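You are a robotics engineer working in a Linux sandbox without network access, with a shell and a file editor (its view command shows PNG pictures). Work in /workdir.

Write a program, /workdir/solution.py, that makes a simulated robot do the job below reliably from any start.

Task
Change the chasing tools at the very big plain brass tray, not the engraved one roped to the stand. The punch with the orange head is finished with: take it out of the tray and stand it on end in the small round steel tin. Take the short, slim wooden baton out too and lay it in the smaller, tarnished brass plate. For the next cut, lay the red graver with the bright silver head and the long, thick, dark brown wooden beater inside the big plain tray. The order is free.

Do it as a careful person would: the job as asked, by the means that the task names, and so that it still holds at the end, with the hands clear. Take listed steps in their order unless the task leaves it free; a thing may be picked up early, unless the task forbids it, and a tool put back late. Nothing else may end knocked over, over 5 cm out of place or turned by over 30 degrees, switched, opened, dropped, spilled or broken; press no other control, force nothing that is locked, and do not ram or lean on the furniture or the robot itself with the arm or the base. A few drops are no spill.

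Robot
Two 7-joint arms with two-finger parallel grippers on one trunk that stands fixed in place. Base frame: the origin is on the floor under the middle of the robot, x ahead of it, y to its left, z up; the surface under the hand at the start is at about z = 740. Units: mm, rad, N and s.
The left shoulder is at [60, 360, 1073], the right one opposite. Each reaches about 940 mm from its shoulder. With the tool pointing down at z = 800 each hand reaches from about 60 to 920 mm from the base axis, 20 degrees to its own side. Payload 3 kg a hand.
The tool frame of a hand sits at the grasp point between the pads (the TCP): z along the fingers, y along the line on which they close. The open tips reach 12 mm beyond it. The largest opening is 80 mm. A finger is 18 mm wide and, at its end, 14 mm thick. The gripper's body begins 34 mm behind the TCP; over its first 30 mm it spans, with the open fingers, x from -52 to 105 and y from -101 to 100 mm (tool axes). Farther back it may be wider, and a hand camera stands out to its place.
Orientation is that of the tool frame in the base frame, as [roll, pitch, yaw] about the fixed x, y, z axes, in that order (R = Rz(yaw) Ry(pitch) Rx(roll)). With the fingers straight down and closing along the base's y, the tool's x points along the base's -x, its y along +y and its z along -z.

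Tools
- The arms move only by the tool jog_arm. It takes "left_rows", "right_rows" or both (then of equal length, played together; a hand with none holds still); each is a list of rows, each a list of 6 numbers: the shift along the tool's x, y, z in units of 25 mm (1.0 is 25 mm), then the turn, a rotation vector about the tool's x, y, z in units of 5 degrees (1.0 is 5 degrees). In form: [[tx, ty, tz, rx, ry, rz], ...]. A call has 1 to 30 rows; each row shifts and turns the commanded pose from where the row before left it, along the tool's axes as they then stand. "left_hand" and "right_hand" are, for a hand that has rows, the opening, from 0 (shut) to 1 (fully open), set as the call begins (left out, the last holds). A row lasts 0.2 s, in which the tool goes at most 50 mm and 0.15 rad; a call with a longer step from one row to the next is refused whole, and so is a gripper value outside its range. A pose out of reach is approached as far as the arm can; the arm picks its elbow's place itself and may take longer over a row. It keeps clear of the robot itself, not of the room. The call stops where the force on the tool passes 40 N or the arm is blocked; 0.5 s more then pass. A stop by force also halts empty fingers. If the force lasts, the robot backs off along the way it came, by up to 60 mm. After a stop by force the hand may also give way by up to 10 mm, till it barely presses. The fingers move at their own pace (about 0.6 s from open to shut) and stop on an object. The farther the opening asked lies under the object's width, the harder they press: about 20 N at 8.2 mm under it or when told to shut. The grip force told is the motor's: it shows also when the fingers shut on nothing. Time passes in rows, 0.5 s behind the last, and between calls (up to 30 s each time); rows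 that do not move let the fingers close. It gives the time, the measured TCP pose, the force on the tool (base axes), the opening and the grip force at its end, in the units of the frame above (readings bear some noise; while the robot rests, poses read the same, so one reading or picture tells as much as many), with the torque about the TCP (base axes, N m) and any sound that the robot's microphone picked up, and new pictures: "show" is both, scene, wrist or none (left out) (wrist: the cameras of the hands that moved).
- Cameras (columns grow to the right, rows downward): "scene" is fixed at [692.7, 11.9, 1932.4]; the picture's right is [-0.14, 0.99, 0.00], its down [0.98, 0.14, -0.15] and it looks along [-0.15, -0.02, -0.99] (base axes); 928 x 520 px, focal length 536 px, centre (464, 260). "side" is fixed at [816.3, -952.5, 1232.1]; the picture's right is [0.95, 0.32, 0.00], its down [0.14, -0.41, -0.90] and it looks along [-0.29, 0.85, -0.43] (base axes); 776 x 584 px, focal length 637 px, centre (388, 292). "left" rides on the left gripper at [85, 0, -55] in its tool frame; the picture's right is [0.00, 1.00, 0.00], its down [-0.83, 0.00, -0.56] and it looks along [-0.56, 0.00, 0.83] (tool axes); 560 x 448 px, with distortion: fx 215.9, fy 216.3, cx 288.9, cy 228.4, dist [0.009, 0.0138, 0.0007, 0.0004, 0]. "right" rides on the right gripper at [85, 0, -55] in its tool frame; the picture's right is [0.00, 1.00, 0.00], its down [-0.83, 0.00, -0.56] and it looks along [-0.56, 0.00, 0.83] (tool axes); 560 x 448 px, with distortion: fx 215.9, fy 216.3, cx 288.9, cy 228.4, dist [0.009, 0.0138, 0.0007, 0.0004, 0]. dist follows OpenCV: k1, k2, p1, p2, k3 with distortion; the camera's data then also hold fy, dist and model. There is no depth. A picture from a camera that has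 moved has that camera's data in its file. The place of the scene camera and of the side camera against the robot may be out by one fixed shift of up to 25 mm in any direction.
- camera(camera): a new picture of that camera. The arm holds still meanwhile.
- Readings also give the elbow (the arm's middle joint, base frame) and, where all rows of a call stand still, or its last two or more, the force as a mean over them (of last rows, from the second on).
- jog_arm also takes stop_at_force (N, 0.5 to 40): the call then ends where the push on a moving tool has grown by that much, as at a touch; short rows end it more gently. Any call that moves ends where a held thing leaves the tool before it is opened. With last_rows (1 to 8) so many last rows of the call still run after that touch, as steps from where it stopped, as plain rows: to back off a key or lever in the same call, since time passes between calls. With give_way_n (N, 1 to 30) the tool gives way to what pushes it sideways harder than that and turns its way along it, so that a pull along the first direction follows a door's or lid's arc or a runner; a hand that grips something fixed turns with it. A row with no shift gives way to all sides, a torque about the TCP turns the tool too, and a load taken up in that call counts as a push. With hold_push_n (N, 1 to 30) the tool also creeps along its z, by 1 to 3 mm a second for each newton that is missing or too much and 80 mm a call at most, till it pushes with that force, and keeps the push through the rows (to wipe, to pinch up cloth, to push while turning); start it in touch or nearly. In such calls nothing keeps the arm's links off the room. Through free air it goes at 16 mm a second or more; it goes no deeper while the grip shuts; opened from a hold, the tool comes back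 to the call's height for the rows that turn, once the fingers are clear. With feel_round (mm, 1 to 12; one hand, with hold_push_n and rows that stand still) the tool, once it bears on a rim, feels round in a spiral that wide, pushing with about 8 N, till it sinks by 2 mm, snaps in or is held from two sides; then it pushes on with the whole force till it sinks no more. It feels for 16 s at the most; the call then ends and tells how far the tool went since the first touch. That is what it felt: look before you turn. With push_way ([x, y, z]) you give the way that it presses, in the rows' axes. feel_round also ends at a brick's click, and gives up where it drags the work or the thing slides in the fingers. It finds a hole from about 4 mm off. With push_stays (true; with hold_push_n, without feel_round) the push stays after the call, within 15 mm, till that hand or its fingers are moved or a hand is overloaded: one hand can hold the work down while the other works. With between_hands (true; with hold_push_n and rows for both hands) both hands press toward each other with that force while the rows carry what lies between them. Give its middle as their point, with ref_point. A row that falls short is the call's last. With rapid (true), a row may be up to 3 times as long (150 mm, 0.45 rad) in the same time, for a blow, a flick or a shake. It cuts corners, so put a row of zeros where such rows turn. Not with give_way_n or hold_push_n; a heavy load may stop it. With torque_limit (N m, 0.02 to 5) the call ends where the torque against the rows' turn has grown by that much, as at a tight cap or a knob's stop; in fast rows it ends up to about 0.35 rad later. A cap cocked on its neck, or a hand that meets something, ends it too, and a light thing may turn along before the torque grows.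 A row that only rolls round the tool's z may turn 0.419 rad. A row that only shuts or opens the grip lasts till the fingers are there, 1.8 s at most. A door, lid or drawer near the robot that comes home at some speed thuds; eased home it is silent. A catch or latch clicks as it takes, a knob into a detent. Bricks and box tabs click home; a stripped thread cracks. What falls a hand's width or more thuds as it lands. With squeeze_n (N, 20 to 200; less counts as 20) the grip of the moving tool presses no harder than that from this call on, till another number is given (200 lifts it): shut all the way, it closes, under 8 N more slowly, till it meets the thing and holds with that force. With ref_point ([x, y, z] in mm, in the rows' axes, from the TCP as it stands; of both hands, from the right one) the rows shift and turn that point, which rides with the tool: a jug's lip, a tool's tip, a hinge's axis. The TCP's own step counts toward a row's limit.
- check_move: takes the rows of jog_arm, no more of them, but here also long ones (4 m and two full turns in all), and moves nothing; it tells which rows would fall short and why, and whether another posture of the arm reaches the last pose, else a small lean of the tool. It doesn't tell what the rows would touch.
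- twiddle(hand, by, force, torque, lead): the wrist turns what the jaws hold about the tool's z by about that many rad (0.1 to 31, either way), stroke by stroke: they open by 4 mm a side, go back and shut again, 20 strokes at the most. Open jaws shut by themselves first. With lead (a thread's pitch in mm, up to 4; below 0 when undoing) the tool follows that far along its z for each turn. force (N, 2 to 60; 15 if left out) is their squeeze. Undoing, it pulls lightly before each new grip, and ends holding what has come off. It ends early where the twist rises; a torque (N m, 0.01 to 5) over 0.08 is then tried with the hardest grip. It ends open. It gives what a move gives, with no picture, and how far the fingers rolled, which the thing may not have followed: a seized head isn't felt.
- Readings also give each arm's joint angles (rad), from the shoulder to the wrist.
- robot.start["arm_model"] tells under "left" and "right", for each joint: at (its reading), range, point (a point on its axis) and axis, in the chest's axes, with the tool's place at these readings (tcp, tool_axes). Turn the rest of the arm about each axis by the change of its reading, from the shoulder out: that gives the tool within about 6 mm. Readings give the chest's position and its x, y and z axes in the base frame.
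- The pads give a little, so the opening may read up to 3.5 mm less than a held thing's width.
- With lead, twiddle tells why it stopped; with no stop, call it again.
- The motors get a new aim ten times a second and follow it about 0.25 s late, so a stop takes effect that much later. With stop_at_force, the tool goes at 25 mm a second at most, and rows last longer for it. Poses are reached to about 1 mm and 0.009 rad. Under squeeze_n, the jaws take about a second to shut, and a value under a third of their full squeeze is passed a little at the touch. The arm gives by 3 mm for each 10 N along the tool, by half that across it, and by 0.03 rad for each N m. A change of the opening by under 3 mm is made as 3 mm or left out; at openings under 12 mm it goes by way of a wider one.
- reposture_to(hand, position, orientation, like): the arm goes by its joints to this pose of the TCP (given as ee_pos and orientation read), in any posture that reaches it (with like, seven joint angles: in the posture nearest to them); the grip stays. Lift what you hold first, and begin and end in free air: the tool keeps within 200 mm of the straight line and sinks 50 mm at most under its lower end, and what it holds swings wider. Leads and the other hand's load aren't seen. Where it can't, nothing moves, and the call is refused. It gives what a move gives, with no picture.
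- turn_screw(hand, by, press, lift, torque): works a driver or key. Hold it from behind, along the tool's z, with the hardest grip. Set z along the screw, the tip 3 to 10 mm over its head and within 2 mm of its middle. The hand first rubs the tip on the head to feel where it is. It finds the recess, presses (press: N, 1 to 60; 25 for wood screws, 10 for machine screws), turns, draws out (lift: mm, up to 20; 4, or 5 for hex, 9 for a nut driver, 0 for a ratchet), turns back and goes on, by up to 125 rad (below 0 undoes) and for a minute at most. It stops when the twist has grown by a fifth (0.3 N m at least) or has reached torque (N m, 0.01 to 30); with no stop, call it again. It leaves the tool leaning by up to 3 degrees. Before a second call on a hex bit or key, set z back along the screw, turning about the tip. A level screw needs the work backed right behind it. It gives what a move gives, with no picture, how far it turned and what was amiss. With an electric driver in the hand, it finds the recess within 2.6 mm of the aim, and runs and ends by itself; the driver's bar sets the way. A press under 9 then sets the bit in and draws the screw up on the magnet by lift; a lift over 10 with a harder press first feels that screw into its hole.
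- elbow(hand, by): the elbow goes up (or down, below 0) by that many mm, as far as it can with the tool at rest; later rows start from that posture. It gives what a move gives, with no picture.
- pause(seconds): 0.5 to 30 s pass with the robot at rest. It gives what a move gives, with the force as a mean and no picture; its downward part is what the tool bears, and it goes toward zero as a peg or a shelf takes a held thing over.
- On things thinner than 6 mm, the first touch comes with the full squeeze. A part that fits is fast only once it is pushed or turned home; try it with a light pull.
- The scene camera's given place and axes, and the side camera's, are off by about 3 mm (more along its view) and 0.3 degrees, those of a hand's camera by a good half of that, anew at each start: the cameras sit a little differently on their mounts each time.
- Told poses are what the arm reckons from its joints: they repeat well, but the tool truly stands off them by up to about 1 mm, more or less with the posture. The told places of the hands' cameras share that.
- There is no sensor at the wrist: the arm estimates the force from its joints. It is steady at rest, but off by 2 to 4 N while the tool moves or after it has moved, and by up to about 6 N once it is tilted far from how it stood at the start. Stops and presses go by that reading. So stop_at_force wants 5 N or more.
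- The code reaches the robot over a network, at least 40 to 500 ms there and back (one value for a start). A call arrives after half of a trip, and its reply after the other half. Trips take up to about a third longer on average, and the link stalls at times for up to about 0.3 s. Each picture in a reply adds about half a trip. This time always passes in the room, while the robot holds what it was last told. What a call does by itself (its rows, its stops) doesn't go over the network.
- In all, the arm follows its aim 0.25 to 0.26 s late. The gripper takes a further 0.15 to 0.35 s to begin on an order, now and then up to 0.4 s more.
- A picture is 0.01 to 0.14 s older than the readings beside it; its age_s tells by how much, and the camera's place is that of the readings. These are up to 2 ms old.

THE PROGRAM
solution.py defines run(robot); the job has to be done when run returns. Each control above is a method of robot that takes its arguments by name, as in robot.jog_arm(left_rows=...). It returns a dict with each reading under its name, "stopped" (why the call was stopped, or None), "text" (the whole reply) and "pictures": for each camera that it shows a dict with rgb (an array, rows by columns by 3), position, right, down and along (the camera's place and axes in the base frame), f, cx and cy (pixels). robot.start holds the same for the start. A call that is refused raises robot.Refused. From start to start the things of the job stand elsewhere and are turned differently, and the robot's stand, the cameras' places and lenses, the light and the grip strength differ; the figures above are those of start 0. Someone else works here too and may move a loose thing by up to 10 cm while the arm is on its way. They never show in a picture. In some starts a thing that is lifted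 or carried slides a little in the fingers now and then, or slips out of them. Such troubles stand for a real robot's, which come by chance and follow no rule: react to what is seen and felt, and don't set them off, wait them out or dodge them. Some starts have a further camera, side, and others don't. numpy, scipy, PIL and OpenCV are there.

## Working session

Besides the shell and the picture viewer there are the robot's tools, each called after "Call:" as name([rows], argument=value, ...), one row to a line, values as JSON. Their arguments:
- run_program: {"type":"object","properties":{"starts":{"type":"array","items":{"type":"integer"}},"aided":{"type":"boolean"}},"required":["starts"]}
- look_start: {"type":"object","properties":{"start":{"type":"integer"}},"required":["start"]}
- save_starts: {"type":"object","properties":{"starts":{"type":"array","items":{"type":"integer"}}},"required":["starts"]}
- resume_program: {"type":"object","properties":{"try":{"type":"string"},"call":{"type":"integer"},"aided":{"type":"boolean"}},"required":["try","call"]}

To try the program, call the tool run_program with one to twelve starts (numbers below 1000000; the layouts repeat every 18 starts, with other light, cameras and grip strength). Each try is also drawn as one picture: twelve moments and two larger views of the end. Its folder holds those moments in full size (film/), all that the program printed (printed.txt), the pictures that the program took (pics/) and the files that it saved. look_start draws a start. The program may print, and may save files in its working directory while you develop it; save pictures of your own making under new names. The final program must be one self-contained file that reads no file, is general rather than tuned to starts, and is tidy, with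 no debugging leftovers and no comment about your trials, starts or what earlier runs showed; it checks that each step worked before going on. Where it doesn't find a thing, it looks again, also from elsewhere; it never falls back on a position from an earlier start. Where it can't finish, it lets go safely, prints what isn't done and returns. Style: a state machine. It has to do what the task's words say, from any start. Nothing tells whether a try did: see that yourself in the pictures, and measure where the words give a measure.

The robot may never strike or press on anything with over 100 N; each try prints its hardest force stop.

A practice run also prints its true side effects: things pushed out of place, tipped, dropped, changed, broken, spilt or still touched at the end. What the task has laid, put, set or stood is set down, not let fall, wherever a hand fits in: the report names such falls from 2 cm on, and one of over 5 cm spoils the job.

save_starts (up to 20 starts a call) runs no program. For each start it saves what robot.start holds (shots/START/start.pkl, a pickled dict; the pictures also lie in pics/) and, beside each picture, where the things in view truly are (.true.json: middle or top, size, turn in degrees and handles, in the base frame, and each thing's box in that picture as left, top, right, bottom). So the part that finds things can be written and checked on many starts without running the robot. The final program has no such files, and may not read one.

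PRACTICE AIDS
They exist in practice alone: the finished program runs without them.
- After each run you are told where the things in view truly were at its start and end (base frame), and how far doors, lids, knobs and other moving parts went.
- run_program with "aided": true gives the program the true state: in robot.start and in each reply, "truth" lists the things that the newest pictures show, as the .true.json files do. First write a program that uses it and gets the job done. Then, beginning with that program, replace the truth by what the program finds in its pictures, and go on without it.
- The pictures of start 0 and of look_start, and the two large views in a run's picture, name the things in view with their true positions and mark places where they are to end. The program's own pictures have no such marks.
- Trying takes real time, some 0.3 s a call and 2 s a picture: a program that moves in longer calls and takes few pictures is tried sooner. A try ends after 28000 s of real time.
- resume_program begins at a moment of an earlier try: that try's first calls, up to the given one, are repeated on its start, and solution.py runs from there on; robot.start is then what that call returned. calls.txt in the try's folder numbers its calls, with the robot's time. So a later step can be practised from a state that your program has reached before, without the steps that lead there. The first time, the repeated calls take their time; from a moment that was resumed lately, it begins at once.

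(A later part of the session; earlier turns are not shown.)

Call:
run_program(starts=[601671,904558,926660,293826,44465,990464,866492,688765,158551,431307,159406,20657])

```text
start 601671: the program ran to its end; ended at 303 s after 126 calls; force stops 0; side effects: none; picture: runs/068_start601671/film.png
truly, at the start (base frame, mm): orange-headed punch middle [538.0, 290.0, 751.0], turned -90.0 degrees; punch tin middle [657.0, -80.0, 775.0], turned -90.0 degrees; short wooden baton middle [610.0, 180.0, 760.0], turned 0.0 degrees; tarnished brass plate middle [516.0, -320.0, 751.0], turned -165.0 degrees; red graver middle [480.0, -79.0, 745.0], turned 0.0 degrees; big blank tray middle [614.0, 290.0, 775.0], turned -90.0 degrees; dark wooden beater middle [876.0, 11.0, 766.0], turned 35.0 degrees; power bank middle [761.0, 586.0, 749.0], turned -180.0 degrees; power bank plug middle [811.0, 586.0, 749.0], turned -178.0 degrees; black footed tray middle [896.0, -395.0, 799.0], turned 0.0 degrees; cream plastic dish middle [703.0, 673.0, 753.0], turned -90.0 degrees
truly, at the end (base frame, mm): orange-headed punch middle [654.0, -63.0, 786.0], turned -170.0 degrees; punch tin middle [657.0, -80.0, 775.0], turned -90.0 degrees; short wooden baton middle [515.0, -325.0, 758.0], turned 0.0 degrees; tarnished brass plate middle [516.0, -320.0, 751.0], turned -165.0 degrees; red graver middle [658.0, 202.0, 756.0], turned 1.0 degrees; big blank tray middle [614.0, 290.0, 775.0], turned -90.0 degrees; dark wooden beater middle [613.0, 287.0, 770.0], turned 35.0 degrees

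start 904558: the program ran to its end; ended at 275 s after 124 calls; force stops 0; side effects: none; picture: runs/068_start904558/film.png
truly, at the start (base frame, mm): orange-headed punch middle [488.0, 290.0, 751.0], turned -90.0 degrees; punch tin middle [515.0, -24.0, 775.0], turned 139.0 degrees; short wooden baton middle [560.0, 180.0, 760.0], turned 0.0 degrees; tarnished brass plate middle [454.0, -331.0, 751.0], turned -178.0 degrees; red graver middle [430.0, -79.0, 745.0], turned 0.0 degrees; big blank tray middle [564.0, 290.0, 775.0], turned -90.0 degrees; dark wooden beater middle [826.0, 11.0, 766.0], turned 35.0 degrees
truly, at the end (base frame, mm): orange-headed punch middle [507.0, -7.0, 786.0], turned -150.0 degrees; punch tin middle [515.0, -24.0, 775.0], turned 139.0 degrees; short wooden baton middle [454.0, -332.0, 758.0], turned -1.0 degrees; tarnished brass plate middle [454.0, -331.0, 751.0], turned -178.0 degrees; red graver middle [652.0, 238.0, 757.0], turned -61.0 degrees; big blank tray middle [564.0, 290.0, 775.0], turned -90.0 degrees; dark wooden beater middle [564.0, 290.0, 770.0], turned 35.0 degrees

start 926660: the program ran to its end; ended at 293 s after 127 calls; force stops 0; side effects: none; picture: runs/068_start926660/film.png
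truly, at the start (base frame, mm): orange-headed punch middle [438.0, 290.0, 751.0], turned -90.0 degrees; punch tin middle [459.0, -63.0, 775.0], turned -166.0 degrees; short wooden baton middle [510.0, 180.0, 760.0], turned 0.0 degrees; tarnished brass plate middle [426.0, -322.0, 751.0], turned 17.0 degrees; red graver middle [380.0, -79.0, 745.0], turned 0.0 degrees; big blank tray middle [514.0, 290.0, 775.0], turned -90.0 degrees; dark wooden beater middle [776.0, 11.0, 766.0], turned 35.0 degrees; black footed tray middle [796.0, -395.0, 799.0], turned 0.0 degrees; black footed tray middle [797.0, -392.0, 782.0], turned -45.0 degrees; power bank middle [661.0, 586.0, 749.0], turned -180.0 degrees; black footed tray middle [798.0, -390.0, 765.0], turned -90.0 degrees; black-headed punch middle [802.0, -106.0, 744.0], turned 70.0 degrees; power bank plug middle [711.0, 586.0, 749.0], turned -178.0 degrees
truly, at the end (base frame, mm): orange-headed punch middle [451.0, -48.0, 786.0], turned -150.0 degrees; punch tin middle [459.0, -63.0, 775.0], turned -166.0 degrees; short wooden baton middle [425.0, -323.0, 758.0], turned 0.0 degrees; tarnished brass plate middle [426.0, -322.0, 751.0], turned 17.0 degrees; red graver middle [556.0, 205.0, 756.0], turned 164.0 degrees; big blank tray middle [514.0, 290.0, 775.0], turned -90.0 degrees; dark wooden beater middle [520.0, 299.0, 772.0], turned 45.0 degrees

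start 293826: the program ran to its end; ended at 291 s after 131 calls; force stops 0; side effects: none; picture: runs/068_start293826/film.png
truly, at the start (base frame, mm): orange-headed punch middle [488.0, 240.0, 751.0], turned -90.0 degrees; punch tin middle [514.0, -115.0, 775.0], turned -14.0 degrees; short wooden baton middle [560.0, 130.0, 760.0], turned 0.0 degrees; tarnished brass plate middle [476.0, -351.0, 751.0], turned -16.0 degrees; red graver middle [430.0, -129.0, 745.0], turned 0.0 degrees; big blank tray middle [564.0, 240.0, 775.0], turned -90.0 degrees; dark wooden beater middle [826.0, -39.0, 766.0], turned 35.0 degrees
truly, at the end (base frame, mm): orange-headed punch middle [505.0, -96.0, 787.0], turned -165.0 degrees; punch tin middle [514.0, -115.0, 775.0], turned -14.0 degrees; short wooden baton middle [479.0, -346.0, 758.0], turned 0.0 degrees; tarnished brass plate middle [476.0, -351.0, 751.0], turned -16.0 degrees; red graver middle [637.0, 228.0, 757.0], turned -80.0 degrees; big blank tray middle [564.0, 240.0, 775.0], turned -90.0 degrees; dark wooden beater middle [564.0, 242.0, 770.0], turned 35.0 degrees

start 44465: the program ran to its end; ended at 270 s after 126 calls; force stops 0; side effects: none; picture: runs/068_start44465/film.png
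truly, at the start (base frame, mm): orange-headed punch middle [438.0, 340.0, 751.0], turned -90.0 degrees; punch tin middle [516.0, -30.0, 775.0], turned 2.0 degrees; short wooden baton middle [510.0, 230.0, 760.0], turned 0.0 degrees; tarnished brass plate middle [424.0, -404.0, 751.0], turned 5.0 degrees; red graver middle [380.0, -29.0, 745.0], turned 0.0 degrees; big blank tray middle [514.0, 340.0, 775.0], turned -90.0 degrees; dark wooden beater middle [776.0, 61.0, 766.0], turned 35.0 degrees; black footed tray middle [796.0, -345.0, 799.0], turned 0.0 degrees; power bank middle [661.0, 636.0, 749.0], turned -180.0 degrees
truly, at the end (base frame, mm): orange-headed punch middle [505.0, -14.0, 786.0], turned -154.0 degrees; punch tin middle [516.0, -30.0, 775.0], turned 2.0 degrees; short wooden baton middle [423.0, -403.0, 758.0], turned -1.0 degrees; tarnished brass plate middle [424.0, -404.0, 751.0], turned 5.0 degrees; red graver middle [507.0, 242.0, 754.0], turned -31.0 degrees; big blank tray middle [514.0, 340.0, 775.0], turned -90.0 degrees; dark wooden beater middle [516.0, 344.0, 771.0], turned 44.0 degrees

start 990464: the program ran to its end; ended at 301 s after 133 calls; force stops 0; side effects: none; picture: runs/068_start990464/film.png
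truly, at the start (base frame, mm): orange-headed punch middle [538.0, 340.0, 751.0], turned -90.0 degrees; punch tin middle [552.0, -17.0, 775.0], turned 125.0 degrees; short wooden baton middle [610.0, 230.0, 760.0], turned 0.0 degrees; tarnished brass plate middle [507.0, -264.0, 751.0], turned -163.0 degrees; red graver middle [480.0, -29.0, 745.0], turned 0.0 degrees; big blank tray middle [614.0, 340.0, 775.0], turned -90.0 degrees; dark wooden beater middle [876.0, 61.0, 766.0], turned 35.0 degrees
truly, at the end (base frame, mm): orange-headed punch middle [542.0, -2.0, 786.0], turned -151.0 degrees; punch tin middle [552.0, -17.0, 775.0], turned 125.0 degrees; short wooden baton middle [506.0, -265.0, 758.0], turned -1.0 degrees; tarnished brass plate middle [507.0, -264.0, 751.0], turned -163.0 degrees; red graver middle [700.0, 289.0, 757.0], turned -76.0 degrees; big blank tray middle [614.0, 340.0, 775.0], turned -90.0 degrees; dark wooden beater middle [610.0, 336.0, 770.0], turned 45.0 degrees

start 866492: the program ran to its end; ended at 270 s after 133 calls; force stops 0; side effects: none; picture: runs/068_start866492/film.png
truly, at the start (base frame, mm): orange-headed punch middle [488.0, 290.0, 751.0], turned -90.0 degrees; punch tin middle [491.0, -20.0, 775.0], turned -81.0 degrees; short wooden baton middle [560.0, 180.0, 760.0], turned 0.0 degrees; tarnished brass plate middle [474.0, -351.0, 751.0], turned 99.0 degrees; red graver middle [430.0, -79.0, 745.0], turned 0.0 degrees; big blank tray middle [564.0, 290.0, 775.0], turned -90.0 degrees; dark wooden beater middle [826.0, 11.0, 766.0], turned 35.0 degrees
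truly, at the end (base frame, mm): orange-headed punch middle [481.0, -5.0, 786.0], turned -157.0 degrees; punch tin middle [491.0, -20.0, 775.0], turned -81.0 degrees; short wooden baton middle [475.0, -351.0, 758.0], turned -1.0 degrees; tarnished brass plate middle [474.0, -351.0, 751.0], turned 99.0 degrees; red graver middle [650.0, 246.0, 757.0], turned -61.0 degrees; big blank tray middle [564.0, 290.0, 775.0], turned -90.0 degrees; dark wooden beater middle [566.0, 291.0, 770.0], turned 35.0 degrees

start 688765: the program ran to its end; ended at 263 s after 126 calls; force stops 0; side effects: none; picture: runs/068_start688765/film.png
truly, at the start (base frame, mm): orange-headed punch middle [488.0, 290.0, 751.0], turned -90.0 degrees; punch tin middle [507.0, -179.0, 775.0], turned -120.0 degrees; short wooden baton middle [560.0, 180.0, 760.0], turned 0.0 degrees; tarnished brass plate middle [450.0, -461.0, 751.0], turned 62.0 degrees; red graver middle [430.0, -79.0, 745.0], turned 0.0 degrees; big blank tray middle [564.0, 290.0, 775.0], turned -90.0 degrees; dark wooden beater middle [826.0, 11.0, 766.0], turned 35.0 degrees; black footed tray middle [846.0, -395.0, 799.0], turned 0.0 degrees; black footed tray middle [847.0, -392.0, 782.0], turned -45.0 degrees
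truly, at the end (base frame, mm): orange-headed punch middle [506.0, -162.0, 786.0], turned -170.0 degrees; punch tin middle [507.0, -179.0, 775.0], turned -120.0 degrees; short wooden baton middle [449.0, -464.0, 758.0], turned -2.0 degrees; tarnished brass plate middle [450.0, -461.0, 751.0], turned 62.0 degrees; red graver middle [511.0, 376.0, 753.0], turned 1.0 degrees; big blank tray middle [564.0, 290.0, 775.0], turned -90.0 degrees; dark wooden beater middle [566.0, 290.0, 771.0], turned 34.0 degrees

start 158551: the program ran to its end; ended at 276 s after 133 calls; force stops 0; side effects: none; picture: runs/068_start158551/film.png
truly, at the start (base frame, mm): orange-headed punch middle [488.0, 340.0, 751.0], turned -90.0 degrees; punch tin middle [518.0, 39.0, 775.0], turned -175.0 degrees; short wooden baton middle [560.0, 230.0, 760.0], turned 0.0 degrees; tarnished brass plate middle [489.0, -267.0, 751.0], turned 172.0 degrees; red graver middle [430.0, -29.0, 745.0], turned 0.0 degrees; big blank tray middle [564.0, 340.0, 775.0], turned -90.0 degrees; dark wooden beater middle [826.0, 61.0, 766.0], turned 35.0 degrees
truly, at the end (base frame, mm): orange-headed punch middle [507.0, 55.0, 786.0], turned -151.0 degrees; punch tin middle [518.0, 39.0, 775.0], turned -174.0 degrees; short wooden baton middle [489.0, -267.0, 758.0], turned 0.0 degrees; tarnished brass plate middle [489.0, -267.0, 751.0], turned 172.0 degrees; red graver middle [511.0, 427.0, 753.0], turned 0.0 degrees; big blank tray middle [564.0, 340.0, 775.0], turned -90.0 degrees; dark wooden beater middle [566.0, 342.0, 771.0], turned 45.0 degrees
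truly, parts that move: phone clamp jaw slides from 0 (shut) to 18 (open) mm: -0.1 at the start, -0.1 to -0.1 on the way, -0.1 at the end

start 431307: the program ran to its end; ended at 273 s after 125 calls; force stops 0; side effects: none; picture: runs/068_start431307/film.png
truly, at the start (base frame, mm): orange-headed punch middle [488.0, 340.0, 751.0], turned -90.0 degrees; punch tin middle [548.0, -9.0, 775.0], turned 69.0 degrees; short wooden baton middle [560.0, 230.0, 760.0], turned 0.0 degrees; tarnished brass plate middle [478.0, -411.0, 751.0], turned 95.0 degrees; red graver middle [430.0, -29.0, 745.0], turned 0.0 degrees; big blank tray middle [564.0, 340.0, 775.0], turned -90.0 degrees; dark wooden beater middle [826.0, 61.0, 766.0], turned 35.0 degrees; black-headed punch middle [852.0, -56.0, 744.0], turned 70.0 degrees
truly, at the end (base frame, mm): orange-headed punch middle [539.0, 8.0, 786.0], turned -151.0 degrees; punch tin middle [548.0, -9.0, 775.0], turned 69.0 degrees; short wooden baton middle [480.0, -416.0, 758.0], turned 1.0 degrees; tarnished brass plate middle [478.0, -411.0, 751.0], turned 95.0 degrees; red graver middle [607.0, 249.0, 756.0], turned 16.0 degrees; big blank tray middle [564.0, 340.0, 775.0], turned -90.0 degrees; dark wooden beater middle [564.0, 341.0, 771.0], turned 45.0 degrees

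start 159406: the program ran to its end; ended at 253 s after 124 calls; force stops 0; side effects: none; picture: runs/068_start159406/film.png
truly, at the start (base frame, mm): orange-headed punch middle [488.0, 290.0, 751.0], turned -90.0 degrees; punch tin middle [509.0, -118.0, 775.0], turned 16.0 degrees; short wooden baton middle [560.0, 180.0, 760.0], turned 0.0 degrees; tarnished brass plate middle [458.0, -342.0, 751.0], turned -162.0 degrees; red graver middle [430.0, -79.0, 745.0], turned 0.0 degrees; big blank tray middle [564.0, 290.0, 775.0], turned -90.0 degrees; dark wooden beater middle [826.0, 11.0, 766.0], turned 35.0 degrees; black footed tray middle [846.0, -395.0, 799.0], turned 0.0 degrees; black footed tray middle [847.0, -392.0, 782.0], turned -45.0 degrees; black footed tray middle [848.0, -390.0, 765.0], turned -90.0 degrees; black-headed punch middle [852.0, -106.0, 744.0], turned 70.0 degrees
truly, at the end (base frame, mm): orange-headed punch middle [503.0, -101.0, 786.0], turned -160.0 degrees; punch tin middle [509.0, -118.0, 775.0], turned 16.0 degrees; short wooden baton middle [459.0, -343.0, 758.0], turned -1.0 degrees; tarnished brass plate middle [458.0, -342.0, 751.0], turned -162.0 degrees; red graver middle [532.0, 223.0, 754.0], turned -62.0 degrees; big blank tray middle [564.0, 290.0, 775.0], turned -90.0 degrees; dark wooden beater middle [560.0, 288.0, 770.0], turned 34.0 degrees

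start 20657: the program ran to its end; ended at 273 s after 125 calls; force stops 0; side effects: none; picture: runs/068_start20657/film.png
truly, at the start (base frame, mm): orange-headed punch middle [488.0, 290.0, 751.0], turned -90.0 degrees; punch tin middle [521.0, -48.0, 775.0], turned 78.0 degrees; short wooden baton middle [560.0, 180.0, 760.0], turned 0.0 degrees; tarnished brass plate middle [472.0, -382.0, 751.0], turned -82.0 degrees; red graver middle [430.0, -79.0, 745.0], turned 0.0 degrees; big blank tray middle [564.0, 290.0, 775.0], turned -90.0 degrees; dark wooden beater middle [826.0, 11.0, 766.0], turned 35.0 degrees; black footed tray middle [846.0, -394.0, 799.0], turned 0.0 degrees; black-headed punch middle [852.0, -105.0, 744.0], turned 70.0 degrees; black footed tray middle [847.0, -392.0, 782.0], turned -45.0 degrees; black footed tray middle [848.0, -390.0, 765.0], turned -90.0 degrees
truly, at the end (base frame, mm): orange-headed punch middle [515.0, -31.0, 786.0], turned -161.0 degrees; punch tin middle [521.0, -48.0, 775.0], turned 78.0 degrees; short wooden baton middle [476.0, -384.0, 758.0], turned 0.0 degrees; tarnished brass plate middle [472.0, -382.0, 751.0], turned -82.0 degrees; red graver middle [621.0, 276.0, 756.0], turned 50.0 degrees; big blank tray middle [564.0, 290.0, 775.0], turned -90.0 degrees; dark wooden beater middle [563.0, 289.0, 770.0], turned 35.0 degrees
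```

```bash
cd /workdir && for r in runs/067_* runs/068_*; do echo "$r: $(cat $r/printed.txt | tr '\n' '|')"; done; ls runs/068_start20657/film; python3 - <<'EOF'
import glob,cv2,numpy as np
ims=[]
for r in sorted(glob.glob('runs/068_*')):
    im=cv2.imread(r+'/film.png'); 
print(im.shape)
EOF
```

```text
runs/067_start173395: 
runs/068_start158551: 
runs/068_start159406: 
runs/068_start20657: 
runs/068_start293826: 
runs/068_start431307: 
runs/068_start44465: 
runs/068_start601671: 
runs/068_start688765: 
runs/068_start866492: 
runs/068_start904558: 
runs/068_start926660: 
runs/068_start990464: 
00_0s.png
01_17s.png
02_50s.png
03_61s.png
04_77s.png
05_96s.png
06_119s.png
07_146s.png
08_176s.png
09_197s.png
10_237s.png
11_273s.png
(1000, 1280, 3)
```

View /workdir/runs/068_start293826/film.png

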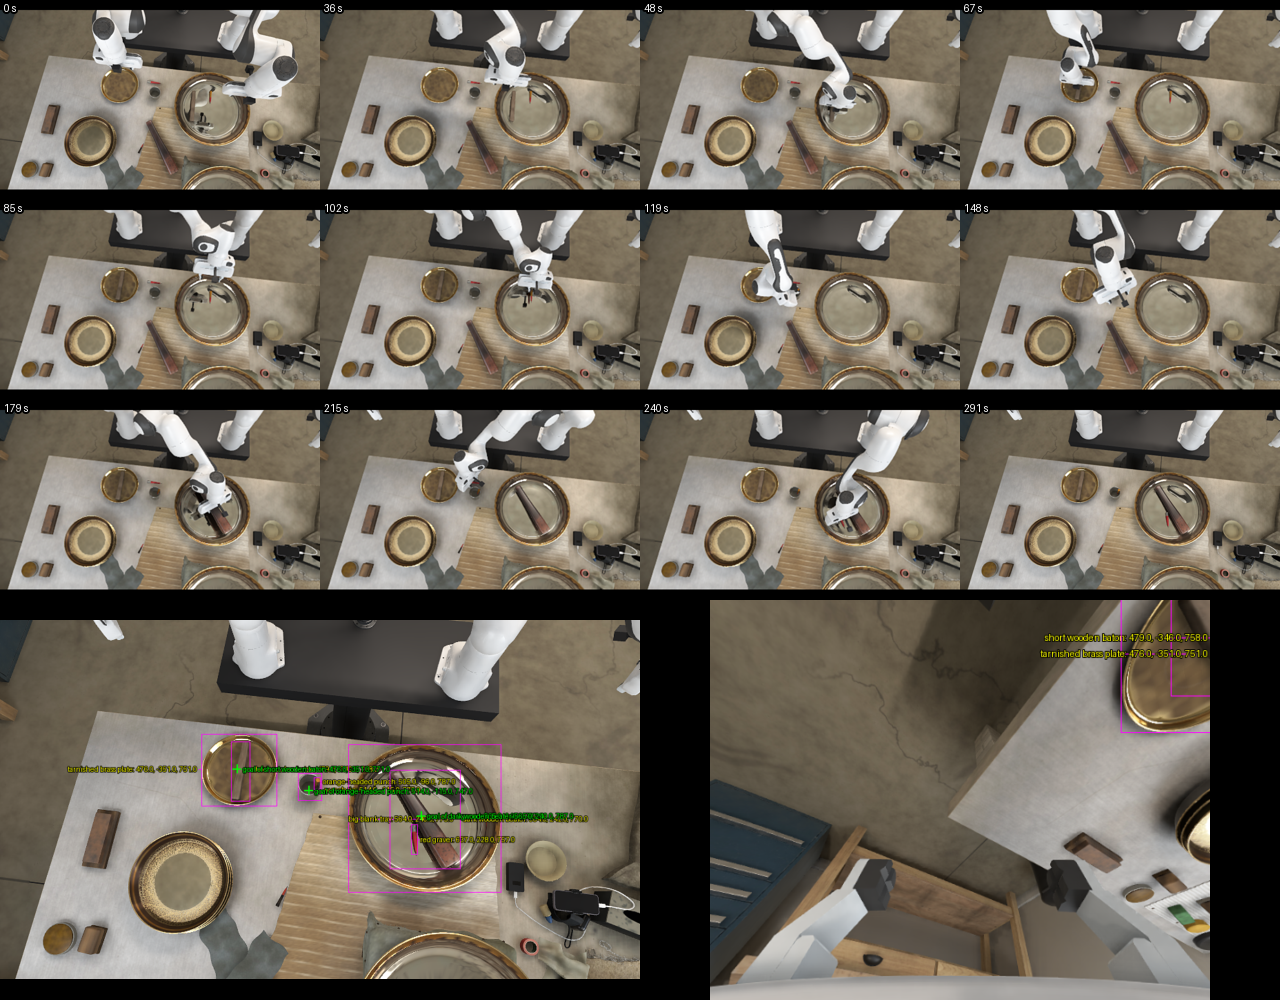

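Call:
run_program(starts=[853845,504792,483812,657362,915580,279719,935647,390549,934871,696012,992215,525835])

```text
start 853845: the program ran to its end; ended at 301 s after 126 calls; force stops 0; side effects: none; picture: runs/069_start853845/film.png
truly, at the start (base frame, mm): orange-headed punch middle [488.0, 340.0, 751.0], turned -90.0 degrees; punch tin middle [539.0, 16.0, 775.0], turned 84.0 degrees; short wooden baton middle [560.0, 230.0, 760.0], turned 0.0 degrees; tarnished brass plate middle [424.0, -268.0, 751.0], turned 77.0 degrees; red graver middle [430.0, -29.0, 745.0], turned 0.0 degrees; big blank tray middle [564.0, 340.0, 775.0], turned -90.0 degrees; dark wooden beater middle [826.0, 61.0, 766.0], turned 35.0 degrees; black footed tray middle [846.0, -345.0, 799.0], turned 0.0 degrees; black footed tray middle [847.0, -342.0, 782.0], turned -45.0 degrees; black-headed punch middle [852.0, -56.0, 744.0], turned 70.0 degrees; black footed tray middle [848.0, -340.0, 765.0], turned -90.0 degrees
truly, at the end (base frame, mm): orange-headed punch middle [529.0, 31.0, 786.0], turned -147.0 degrees; punch tin middle [538.0, 16.0, 775.0], turned 84.0 degrees; short wooden baton middle [428.0, -270.0, 758.0], turned 0.0 degrees; tarnished brass plate middle [424.0, -268.0, 751.0], turned 77.0 degrees; red graver middle [472.0, 387.0, 751.0], turned -17.0 degrees; big blank tray middle [564.0, 340.0, 775.0], turned -90.0 degrees; dark wooden beater middle [571.0, 346.0, 772.0], turned 35.0 degrees

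start 504792: the program ran to its end; ended at 294 s after 131 calls; force stops 0; side effects: none; picture: runs/069_start504792/film.png
truly, at the start (base frame, mm): orange-headed punch middle [488.0, 240.0, 751.0], turned -90.0 degrees; punch tin middle [528.0, -122.0, 775.0], turned 108.0 degrees; short wooden baton middle [560.0, 130.0, 760.0], turned 0.0 degrees; tarnished brass plate middle [462.0, -370.0, 751.0], turned 159.0 degrees; red graver middle [430.0, -129.0, 745.0], turned 0.0 degrees; big blank tray middle [564.0, 240.0, 775.0], turned -90.0 degrees; dark wooden beater middle [826.0, -39.0, 766.0], turned 35.0 degrees
truly, at the end (base frame, mm): orange-headed punch middle [522.0, -105.0, 786.0], turned -160.0 degrees; punch tin middle [528.0, -122.0, 775.0], turned 108.0 degrees; short wooden baton middle [460.0, -371.0, 758.0], turned -1.0 degrees; tarnished brass plate middle [462.0, -370.0, 751.0], turned 159.0 degrees; red graver middle [639.0, 224.0, 757.0], turned -79.0 degrees; big blank tray middle [564.0, 240.0, 775.0], turned -90.0 degrees; dark wooden beater middle [566.0, 241.0, 770.0], turned 35.0 degrees

start 483812: the program ran to its end; ended at 275 s after 124 calls; force stops 0; side effects: none; picture: runs/069_start483812/film.png
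truly, at the start (base frame, mm): orange-headed punch middle [488.0, 290.0, 751.0], turned -90.0 degrees; punch tin middle [491.0, -20.0, 775.0], turned -81.0 degrees; short wooden baton middle [560.0, 180.0, 760.0], turned 0.0 degrees; tarnished brass plate middle [474.0, -351.0, 751.0], turned 99.0 degrees; red graver middle [430.0, -79.0, 745.0], turned 0.0 degrees; big blank tray middle [564.0, 290.0, 775.0], turned -90.0 degrees; dark wooden beater middle [826.0, 11.0, 766.0], turned 35.0 degrees; power bank middle [711.0, 586.0, 749.0], turned -180.0 degrees; black footed tray middle [846.0, -395.0, 799.0], turned 0.0 degrees; black footed tray middle [847.0, -392.0, 782.0], turned -45.0 degrees; power bank plug middle [761.0, 586.0, 749.0], turned -178.0 degrees; black footed tray middle [848.0, -390.0, 765.0], turned -90.0 degrees; black-headed punch middle [852.0, -106.0, 744.0], turned 70.0 degrees
truly, at the end (base frame, mm): orange-headed punch middle [484.0, -5.0, 786.0], turned -151.0 degrees; punch tin middle [491.0, -20.0, 775.0], turned -81.0 degrees; short wooden baton middle [474.0, -352.0, 758.0], turned -1.0 degrees; tarnished brass plate middle [474.0, -351.0, 751.0], turned 99.0 degrees; red graver middle [641.0, 277.0, 757.0], turned -81.0 degrees; big blank tray middle [564.0, 290.0, 775.0], turned -90.0 degrees; dark wooden beater middle [563.0, 288.0, 770.0], turned 35.0 degrees

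start 657362: the program ran to its end; ended at 267 s after 124 calls; force stops 0; side effects: none; picture: runs/069_start657362/film.png
truly, at the start (base frame, mm): orange-headed punch middle [438.0, 290.0, 751.0], turned -90.0 degrees; punch tin middle [459.0, -63.0, 775.0], turned -166.0 degrees; short wooden baton middle [510.0, 180.0, 760.0], turned 0.0 degrees; tarnished brass plate middle [426.0, -322.0, 751.0], turned 17.0 degrees; red graver middle [380.0, -79.0, 745.0], turned 0.0 degrees; big blank tray middle [514.0, 290.0, 775.0], turned -90.0 degrees; dark wooden beater middle [776.0, 11.0, 766.0], turned 35.0 degrees; black-headed punch middle [802.0, -105.0, 744.0], turned 70.0 degrees; power bank middle [661.0, 586.0, 749.0], turned -180.0 degrees; black footed tray middle [796.0, -394.0, 799.0], turned 0.0 degrees; black footed tray middle [797.0, -392.0, 782.0], turned -45.0 degrees; power bank plug middle [711.0, 586.0, 749.0], turned -178.0 degrees; black footed tray middle [798.0, -390.0, 765.0], turned -90.0 degrees
truly, at the end (base frame, mm): orange-headed punch middle [450.0, -47.0, 786.0], turned -151.0 degrees; punch tin middle [459.0, -63.0, 775.0], turned -166.0 degrees; short wooden baton middle [426.0, -325.0, 758.0], turned 0.0 degrees; tarnished brass plate middle [426.0, -322.0, 751.0], turned 17.0 degrees; red graver middle [422.0, 342.0, 751.0], turned -17.0 degrees; big blank tray middle [514.0, 290.0, 775.0], turned -90.0 degrees; dark wooden beater middle [515.0, 291.0, 771.0], turned 44.0 degrees

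start 915580: the program ran to its end; ended at 324 s after 161 calls; force stops 0; side effects: none; picture: runs/069_start915580/film.png
truly, at the start (base frame, mm): orange-headed punch middle [488.0, 390.0, 751.0], turned -90.0 degrees; punch tin middle [516.0, 99.0, 775.0], turned -81.0 degrees; short wooden baton middle [560.0, 280.0, 760.0], turned 0.0 degrees; tarnished brass plate middle [445.0, -321.0, 751.0], turned -45.0 degrees; red graver middle [430.0, 21.0, 745.0], turned 0.0 degrees; big blank tray middle [564.0, 390.0, 775.0], turned -90.0 degrees; dark wooden beater middle [826.0, 111.0, 766.0], turned 35.0 degrees; power bank middle [712.0, 686.0, 749.0], turned -180.0 degrees
truly, at the end (base frame, mm): orange-headed punch middle [506.0, 116.0, 786.0], turned -150.0 degrees; punch tin middle [516.0, 99.0, 775.0], turned -81.0 degrees; short wooden baton middle [446.0, -323.0, 758.0], turned -1.0 degrees; tarnished brass plate middle [445.0, -321.0, 751.0], turned -45.0 degrees; red graver middle [455.0, 388.0, 751.0], turned 0.0 degrees; big blank tray middle [564.0, 390.0, 775.0], turned -90.0 degrees; dark wooden beater middle [566.0, 397.0, 771.0], turned 55.0 degrees

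start 279719: the program ran to its end; ended at 261 s after 125 calls; force stops 0; side effects: none; picture: runs/069_start279719/film.png
truly, at the start (base frame, mm): orange-headed punch middle [488.0, 240.0, 751.0], turned -90.0 degrees; punch tin middle [544.0, -68.0, 775.0], turned 154.0 degrees; short wooden baton middle [560.0, 130.0, 760.0], turned 0.0 degrees; tarnished brass plate middle [500.0, -300.0, 751.0], turned -90.0 degrees; red graver middle [430.0, -129.0, 745.0], turned 0.0 degrees; big blank tray middle [564.0, 240.0, 775.0], turned -90.0 degrees; dark wooden beater middle [826.0, -39.0, 766.0], turned 35.0 degrees; black-headed punch middle [852.0, -156.0, 744.0], turned 70.0 degrees
truly, at the end (base frame, mm): orange-headed punch middle [536.0, -49.0, 787.0], turned -158.0 degrees; punch tin middle [544.0, -68.0, 775.0], turned 154.0 degrees; short wooden baton middle [500.0, -302.0, 758.0], turned 0.0 degrees; tarnished brass plate middle [500.0, -300.0, 751.0], turned -90.0 degrees; red graver middle [635.0, 223.0, 757.0], turned -79.0 degrees; big blank tray middle [564.0, 240.0, 775.0], turned -90.0 degrees; dark wooden beater middle [558.0, 238.0, 770.0], turned 34.0 degrees

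start 935647: the program ran to its end; ended at 268 s after 127 calls; force stops 0; side effects: none; picture: runs/069_start935647/film.png
truly, at the start (base frame, mm): orange-headed punch middle [488.0, 340.0, 751.0], turned -90.0 degrees; punch tin middle [518.0, 39.0, 775.0], turned -175.0 degrees; short wooden baton middle [560.0, 230.0, 760.0], turned 0.0 degrees; tarnished brass plate middle [489.0, -267.0, 751.0], turned 172.0 degrees; red graver middle [430.0, -29.0, 745.0], turned 0.0 degrees; big blank tray middle [564.0, 340.0, 775.0], turned -90.0 degrees; dark wooden beater middle [826.0, 61.0, 766.0], turned 35.0 degrees; black footed tray middle [846.0, -344.0, 799.0], turned 0.0 degrees; black footed tray middle [847.0, -342.0, 782.0], turned -45.0 degrees; black footed tray middle [848.0, -340.0, 765.0], turned -90.0 degrees; black-headed punch middle [852.0, -55.0, 744.0], turned 70.0 degrees
truly, at the end (base frame, mm): orange-headed punch middle [511.0, 55.0, 786.0], turned -150.0 degrees; punch tin middle [518.0, 39.0, 775.0], turned -174.0 degrees; short wooden baton middle [490.0, -271.0, 758.0], turned 0.0 degrees; tarnished brass plate middle [489.0, -267.0, 751.0], turned 172.0 degrees; red graver middle [424.0, 407.0, 750.0], turned 155.0 degrees; big blank tray middle [564.0, 340.0, 775.0], turned -90.0 degrees; dark wooden beater middle [570.0, 346.0, 771.0], turned 45.0 degrees
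truly, parts that move: phone clamp jaw slides from 0 (shut) to 18 (open) mm: -0.1 at the start, -0.1 to -0.1 on the way, -0.1 at the end

start 390549: the program ran to its end; ended at 264 s after 126 calls; force stops 0; side effects: none; picture: runs/069_start390549/film.png
truly, at the start (base frame, mm): orange-headed punch middle [538.0, 290.0, 751.0], turned -90.0 degrees; punch tin middle [657.0, -80.0, 775.0], turned -90.0 degrees; short wooden baton middle [610.0, 180.0, 760.0], turned 0.0 degrees; tarnished brass plate middle [516.0, -320.0, 751.0], turned -165.0 degrees; red graver middle [480.0, -79.0, 745.0], turned 0.0 degrees; big blank tray middle [614.0, 290.0, 775.0], turned -90.0 degrees; dark wooden beater middle [876.0, 11.0, 766.0], turned 35.0 degrees; black footed tray middle [896.0, -395.0, 799.0], turned 0.0 degrees; black footed tray middle [897.0, -392.0, 782.0], turned -45.0 degrees; black-headed punch middle [902.0, -106.0, 744.0], turned 70.0 degrees; black footed tray middle [898.0, -390.0, 765.0], turned -90.0 degrees
truly, at the end (base frame, mm): orange-headed punch middle [655.0, -62.0, 786.0], turned -172.0 degrees; punch tin middle [657.0, -80.0, 775.0], turned -90.0 degrees; short wooden baton middle [518.0, -320.0, 758.0], turned -1.0 degrees; tarnished brass plate middle [516.0, -320.0, 751.0], turned -165.0 degrees; red graver middle [659.0, 201.0, 756.0], turned -1.0 degrees; big blank tray middle [614.0, 290.0, 775.0], turned -90.0 degrees; dark wooden beater middle [613.0, 289.0, 770.0], turned 35.0 degrees

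start 934871: the program ran to its end; ended at 272 s after 127 calls; force stops 0; side effects: none; picture: runs/069_start934871/film.png
truly, at the start (base frame, mm): orange-headed punch middle [438.0, 340.0, 751.0], turned -90.0 degrees; punch tin middle [516.0, -30.0, 775.0], turned 2.0 degrees; short wooden baton middle [510.0, 230.0, 760.0], turned 0.0 degrees; tarnished brass plate middle [424.0, -404.0, 751.0], turned 5.0 degrees; red graver middle [380.0, -29.0, 745.0], turned 0.0 degrees; big blank tray middle [514.0, 340.0, 775.0], turned -90.0 degrees; dark wooden beater middle [776.0, 61.0, 766.0], turned 35.0 degrees; black-headed punch middle [802.0, -55.0, 744.0], turned 70.0 degrees; black footed tray middle [796.0, -344.0, 799.0], turned 0.0 degrees; black footed tray middle [797.0, -342.0, 782.0], turned -45.0 degrees; black footed tray middle [798.0, -340.0, 765.0], turned -90.0 degrees; grey buffing rag middle [981.0, -156.0, 748.0], its own corners [[953.0, -138.0, 741.0], [867.0, -300.0, 750.0], [934.0, -120.0, 744.0], [959.0, -13.0, 747.0]], 88% lying open; power bank middle [661.0, 636.0, 749.0], turned -180.0 degrees; power bank plug middle [711.0, 636.0, 749.0], turned -178.0 degrees
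truly, at the end (base frame, mm): orange-headed punch middle [505.0, -15.0, 786.0], turned -150.0 degrees; punch tin middle [516.0, -30.0, 775.0], turned 2.0 degrees; short wooden baton middle [425.0, -406.0, 758.0], turned 0.0 degrees; tarnished brass plate middle [424.0, -404.0, 751.0], turned 5.0 degrees; red graver middle [587.0, 364.0, 757.0], turned -49.0 degrees; big blank tray middle [514.0, 340.0, 775.0], turned -90.0 degrees; dark wooden beater middle [515.0, 341.0, 770.0], turned 54.0 degrees
truly, parts that move: phone clamp jaw slides from 0 (shut) to 18 (open) mm: -0.1 at the start, -0.1 to -0.1 on the way, -0.1 at the end

start 696012: the program ran to its end; ended at 257 s after 124 calls; force stops 0; side effects: none; picture: runs/069_start696012/film.png
truly, at the start (base frame, mm): orange-headed punch middle [438.0, 240.0, 751.0], turned -90.0 degrees; punch tin middle [482.0, -115.0, 775.0], turned -15.0 degrees; short wooden baton middle [510.0, 130.0, 760.0], turned 0.0 degrees; tarnished brass plate middle [438.0, -391.0, 751.0], turned -170.0 degrees; red graver middle [380.0, -129.0, 745.0], turned 0.0 degrees; big blank tray middle [514.0, 240.0, 775.0], turned -90.0 degrees; dark wooden beater middle [776.0, -39.0, 766.0], turned 35.0 degrees; power bank middle [661.0, 536.0, 749.0], turned -180.0 degrees; power bank plug middle [711.0, 536.0, 749.0], turned -178.0 degrees
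truly, at the end (base frame, mm): orange-headed punch middle [479.0, -97.0, 786.0], turned -160.0 degrees; punch tin middle [482.0, -115.0, 775.0], turned -15.0 degrees; short wooden baton middle [440.0, -396.0, 758.0], turned 0.0 degrees; tarnished brass plate middle [438.0, -391.0, 751.0], turned -170.0 degrees; red graver middle [422.0, 357.0, 752.0], turned 121.0 degrees; big blank tray middle [514.0, 240.0, 775.0], turned -90.0 degrees; dark wooden beater middle [514.0, 237.0, 770.0], turned 35.0 degrees
truly, parts that move: phone clamp jaw slides from 0 (shut) to 18 (open) mm: -0.1 at the start, -0.1 to -0.1 on the way, -0.1 at the end

start 992215: the program ran to its end; ended at 270 s after 126 calls; force stops 0; side effects: none; picture: runs/069_start992215/film.png
truly, at the start (base frame, mm): orange-headed punch middle [438.0, 240.0, 751.0], turned -90.0 degrees; punch tin middle [505.0, -101.0, 775.0], turned 22.0 degrees; short wooden baton middle [510.0, 130.0, 760.0], turned 0.0 degrees; tarnished brass plate middle [390.0, -340.0, 751.0], turned 167.0 degrees; red graver middle [380.0, -129.0, 745.0], turned 0.0 degrees; big blank tray middle [514.0, 240.0, 775.0], turned -90.0 degrees; dark wooden beater middle [776.0, -39.0, 766.0], turned 35.0 degrees; black footed tray middle [796.0, -444.0, 799.0], turned 0.0 degrees; black-headed punch middle [802.0, -155.0, 744.0], turned 70.0 degrees; black footed tray middle [797.0, -442.0, 782.0], turned -45.0 degrees; power bank middle [661.0, 536.0, 749.0], turned -180.0 degrees; black footed tray middle [798.0, -440.0, 765.0], turned -90.0 degrees
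truly, at the end (base frame, mm): orange-headed punch middle [499.0, -83.0, 786.0], turned -160.0 degrees; punch tin middle [505.0, -101.0, 775.0], turned 22.0 degrees; short wooden baton middle [388.0, -339.0, 758.0], turned 0.0 degrees; tarnished brass plate middle [390.0, -340.0, 751.0], turned 167.0 degrees; red graver middle [386.0, 313.0, 751.0], turned -32.0 degrees; big blank tray middle [514.0, 240.0, 775.0], turned -90.0 degrees; dark wooden beater middle [517.0, 245.0, 771.0], turned 34.0 degrees

start 525835: the program ran to its end; ended at 276 s after 127 calls; force stops 0; side effects: none; picture: runs/069_start525835/film.png
truly, at the start (base frame, mm): orange-headed punch middle [438.0, 240.0, 751.0], turned -90.0 degrees; punch tin middle [505.0, -101.0, 775.0], turned 22.0 degrees; short wooden baton middle [510.0, 130.0, 760.0], turned 0.0 degrees; tarnished brass plate middle [390.0, -340.0, 751.0], turned 167.0 degrees; red graver middle [380.0, -129.0, 745.0], turned 0.0 degrees; big blank tray middle [514.0, 240.0, 775.0], turned -90.0 degrees; dark wooden beater middle [776.0, -39.0, 766.0], turned 35.0 degrees; black-headed punch middle [802.0, -156.0, 744.0], turned 70.0 degrees; black footed tray middle [796.0, -445.0, 799.0], turned 0.0 degrees; black footed tray middle [797.0, -442.0, 782.0], turned -45.0 degrees; black footed tray middle [798.0, -440.0, 765.0], turned -90.0 degrees
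truly, at the end (base frame, mm): orange-headed punch middle [498.0, -83.0, 786.0], turned -160.0 degrees; punch tin middle [505.0, -101.0, 775.0], turned 22.0 degrees; short wooden baton middle [386.0, -342.0, 758.0], turned -1.0 degrees; tarnished brass plate middle [390.0, -340.0, 751.0], turned 167.0 degrees; red graver middle [599.0, 194.0, 757.0], turned -63.0 degrees; big blank tray middle [514.0, 240.0, 775.0], turned -90.0 degrees; dark wooden beater middle [517.0, 241.0, 771.0], turned 35.0 degrees
```

```bash
cd /workdir && for r in runs/069_*; do echo "$r: $(cat $r/printed.txt | tr '\n' '|')"; done; python3 - <<'EOF'
import glob,cv2,numpy as np
ims=[]
for r in sorted(glob.glob('runs/068_*')+glob.glob('runs/069_*')):
    im=cv2.imread(sorted(glob.glob(r+'/film/*.png'))[-1]); h,w=im.shape[:2]
    c=im[int(.25*h):int(.85*h),int(.22*w):int(.86*w)]
    c=cv2.resize(c,(480,252),interpolation=cv2.INTER_AREA); cv2.putText(c,r.split('start')[1],(4,16),0,0.55,(0,255,255),2); ims.append(c)
cv2.imwrite('v/a.png',np.vstack([np.hstack(ims[i:i+4]) for i in range(0,24,4)]))
EOF
cmp solution.py dev/final_v5.py && cmp solution.py runs/069_start525835/solution.py && echo same; grep -nE "open\(|pickle|imwrite|truth|start [0-9]|TODO|debug|np\.load|np\.save" solution.py; python3 -m pyflakes solution.py 2>&1 | head; awk 'length>120' solution.py | wc -l; grep -n "#" solution.py | cut -c1-150
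```

```text
runs/069_start279719: 
runs/069_start390549: 
runs/069_start483812: 
runs/069_start504792: 
runs/069_start525835: 
runs/069_start657362: 
runs/069_start696012: 
runs/069_start853845: 
runs/069_start915580: 
runs/069_start934871: 
runs/069_start935647: 
runs/069_start992215: 
same
python3.13: No module named pyflakes
0
19:GROUND = TABLE + 4.0        # what lies in the open is on the bare bench or on its thin mat
45:# ---------------------------------------------------------------- the things
187:# ------------------------------------------------------------------ the arms
235:    box_points((-20, 20), (-96, 96), (-44, -35)),           # palm
238:    box_points((-52, -26), (-17, 17), (-88, -44), 12),      # block opposite the camera
239:    box_points((-45, 45), (-45, 45), (-170, -110), 20),     # wrist
240:    [(x, y, z) for y in (-14, 0, 14)                        # camera and its stalk
244:FIELD_OF_VIEW = np.array([-8.0, 68.0])      # of the camera, from the way that the fingers point
264:    STRETCH = 711.0     # shoulder to wrist
265:    MARGIN = 0.09       # rad, from the joints' ends
343:    CLEAR_HEIGHT = 940.0        # of the TCP: an empty hand passes over the things of the job
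344:    SWING_HEIGHT = 1030.0       # and swings round the shoulder at this height, within this radius
453:# -------------------------------------------------------------------- seeing
461:    lightness: tuple = (-9.0, 9.0)      # log, against the picture's median
484:    patches: list           # (tint, points, weight): where a colour is, or is not
485:    outline: np.ndarray     # points on its edges
486:    normals: np.ndarray     # the way outward at each
487:    girth: np.ndarray       # half the thing's height at each
488:    roundness: float        # of its section, from 0 (square) to 1
489:    cell: float             # of the coarse search
490:    least: float            # the score that tells that it is there
491:    glimpse: float          # the least share of its outline to judge by
496:    fit: float              # the score over the pattern's least
547:PUNCH_BAND = (-0.2, 34.3)   # where the punch is red
548:TURN_DOUBT = 2.0            # so much of its seeming turn in the fingers may be the camera's error
550:EDGE_SCALE = 0.1            # the change of colour per pixel that counts as half an edge
773:# ------------------------------------------------------------------ planning
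775:SAFE_GAPS = (10.0, 4.0)     # room kept round the hand: a roomy plan is tried first
776:# How the punch is in the tin: its point's distance from the middle toward the wall it leans on, and its lean.
778:ASLANT = (-28.0, 39.0)      # once its point has slipped across the floor
779:TIN_OPENING = 20.0          # with which the fingers fit into the tin
780:PUNCH_APEX = 105.0          # laid askew on the tray's slope, the punch rolls back round this place on its axis
812:        # Held on the handle's side of its balance, the handle comes to rest against the hand.
827:        # Beside the tray's wall the hand leans over the rim; the fingers then need the tool's thick part.
863:    stage: Spot = None      # where the rod is laid on the way, if it cannot go straight home
871:        self.setbacks = collections.Counter()       # by rod, hand and flip
872:        self.repose = None                          # the heading at which the punch was found at rest in the tray
956:        # A round, tapered tool stays put on the tray's sloping floor with its point uphill.
993:# ------------------------------------------------------------------- the job
1011:LOAD_HEIGHT = 865.0         # of the underside of what is carried
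1012:MAX_TRIES = 7               # for each rod
1014:PLAIN_FIT = 1.1             # a sighting from afar that needs no close look
1015:EXPECTED_FIT = 0.85         # enough where the thing was last seen or put
1016:FAINT_FIT = 0.7             # still worth a close look
1017:# Where the hands' cameras look over the bench from: hand, x, y, yaw, pitch.
1035:        self.surveyed = False           # nothing has been touched since the last survey
1036:        self.laid = set()               # the rods set down at home by a hand; the punch once it is seen upright
1054:    # ---- helpers
1171:    # ---- states
1245:            # The long load leaves and enters the open bench lengthwise, clear of what stands at the back.
```

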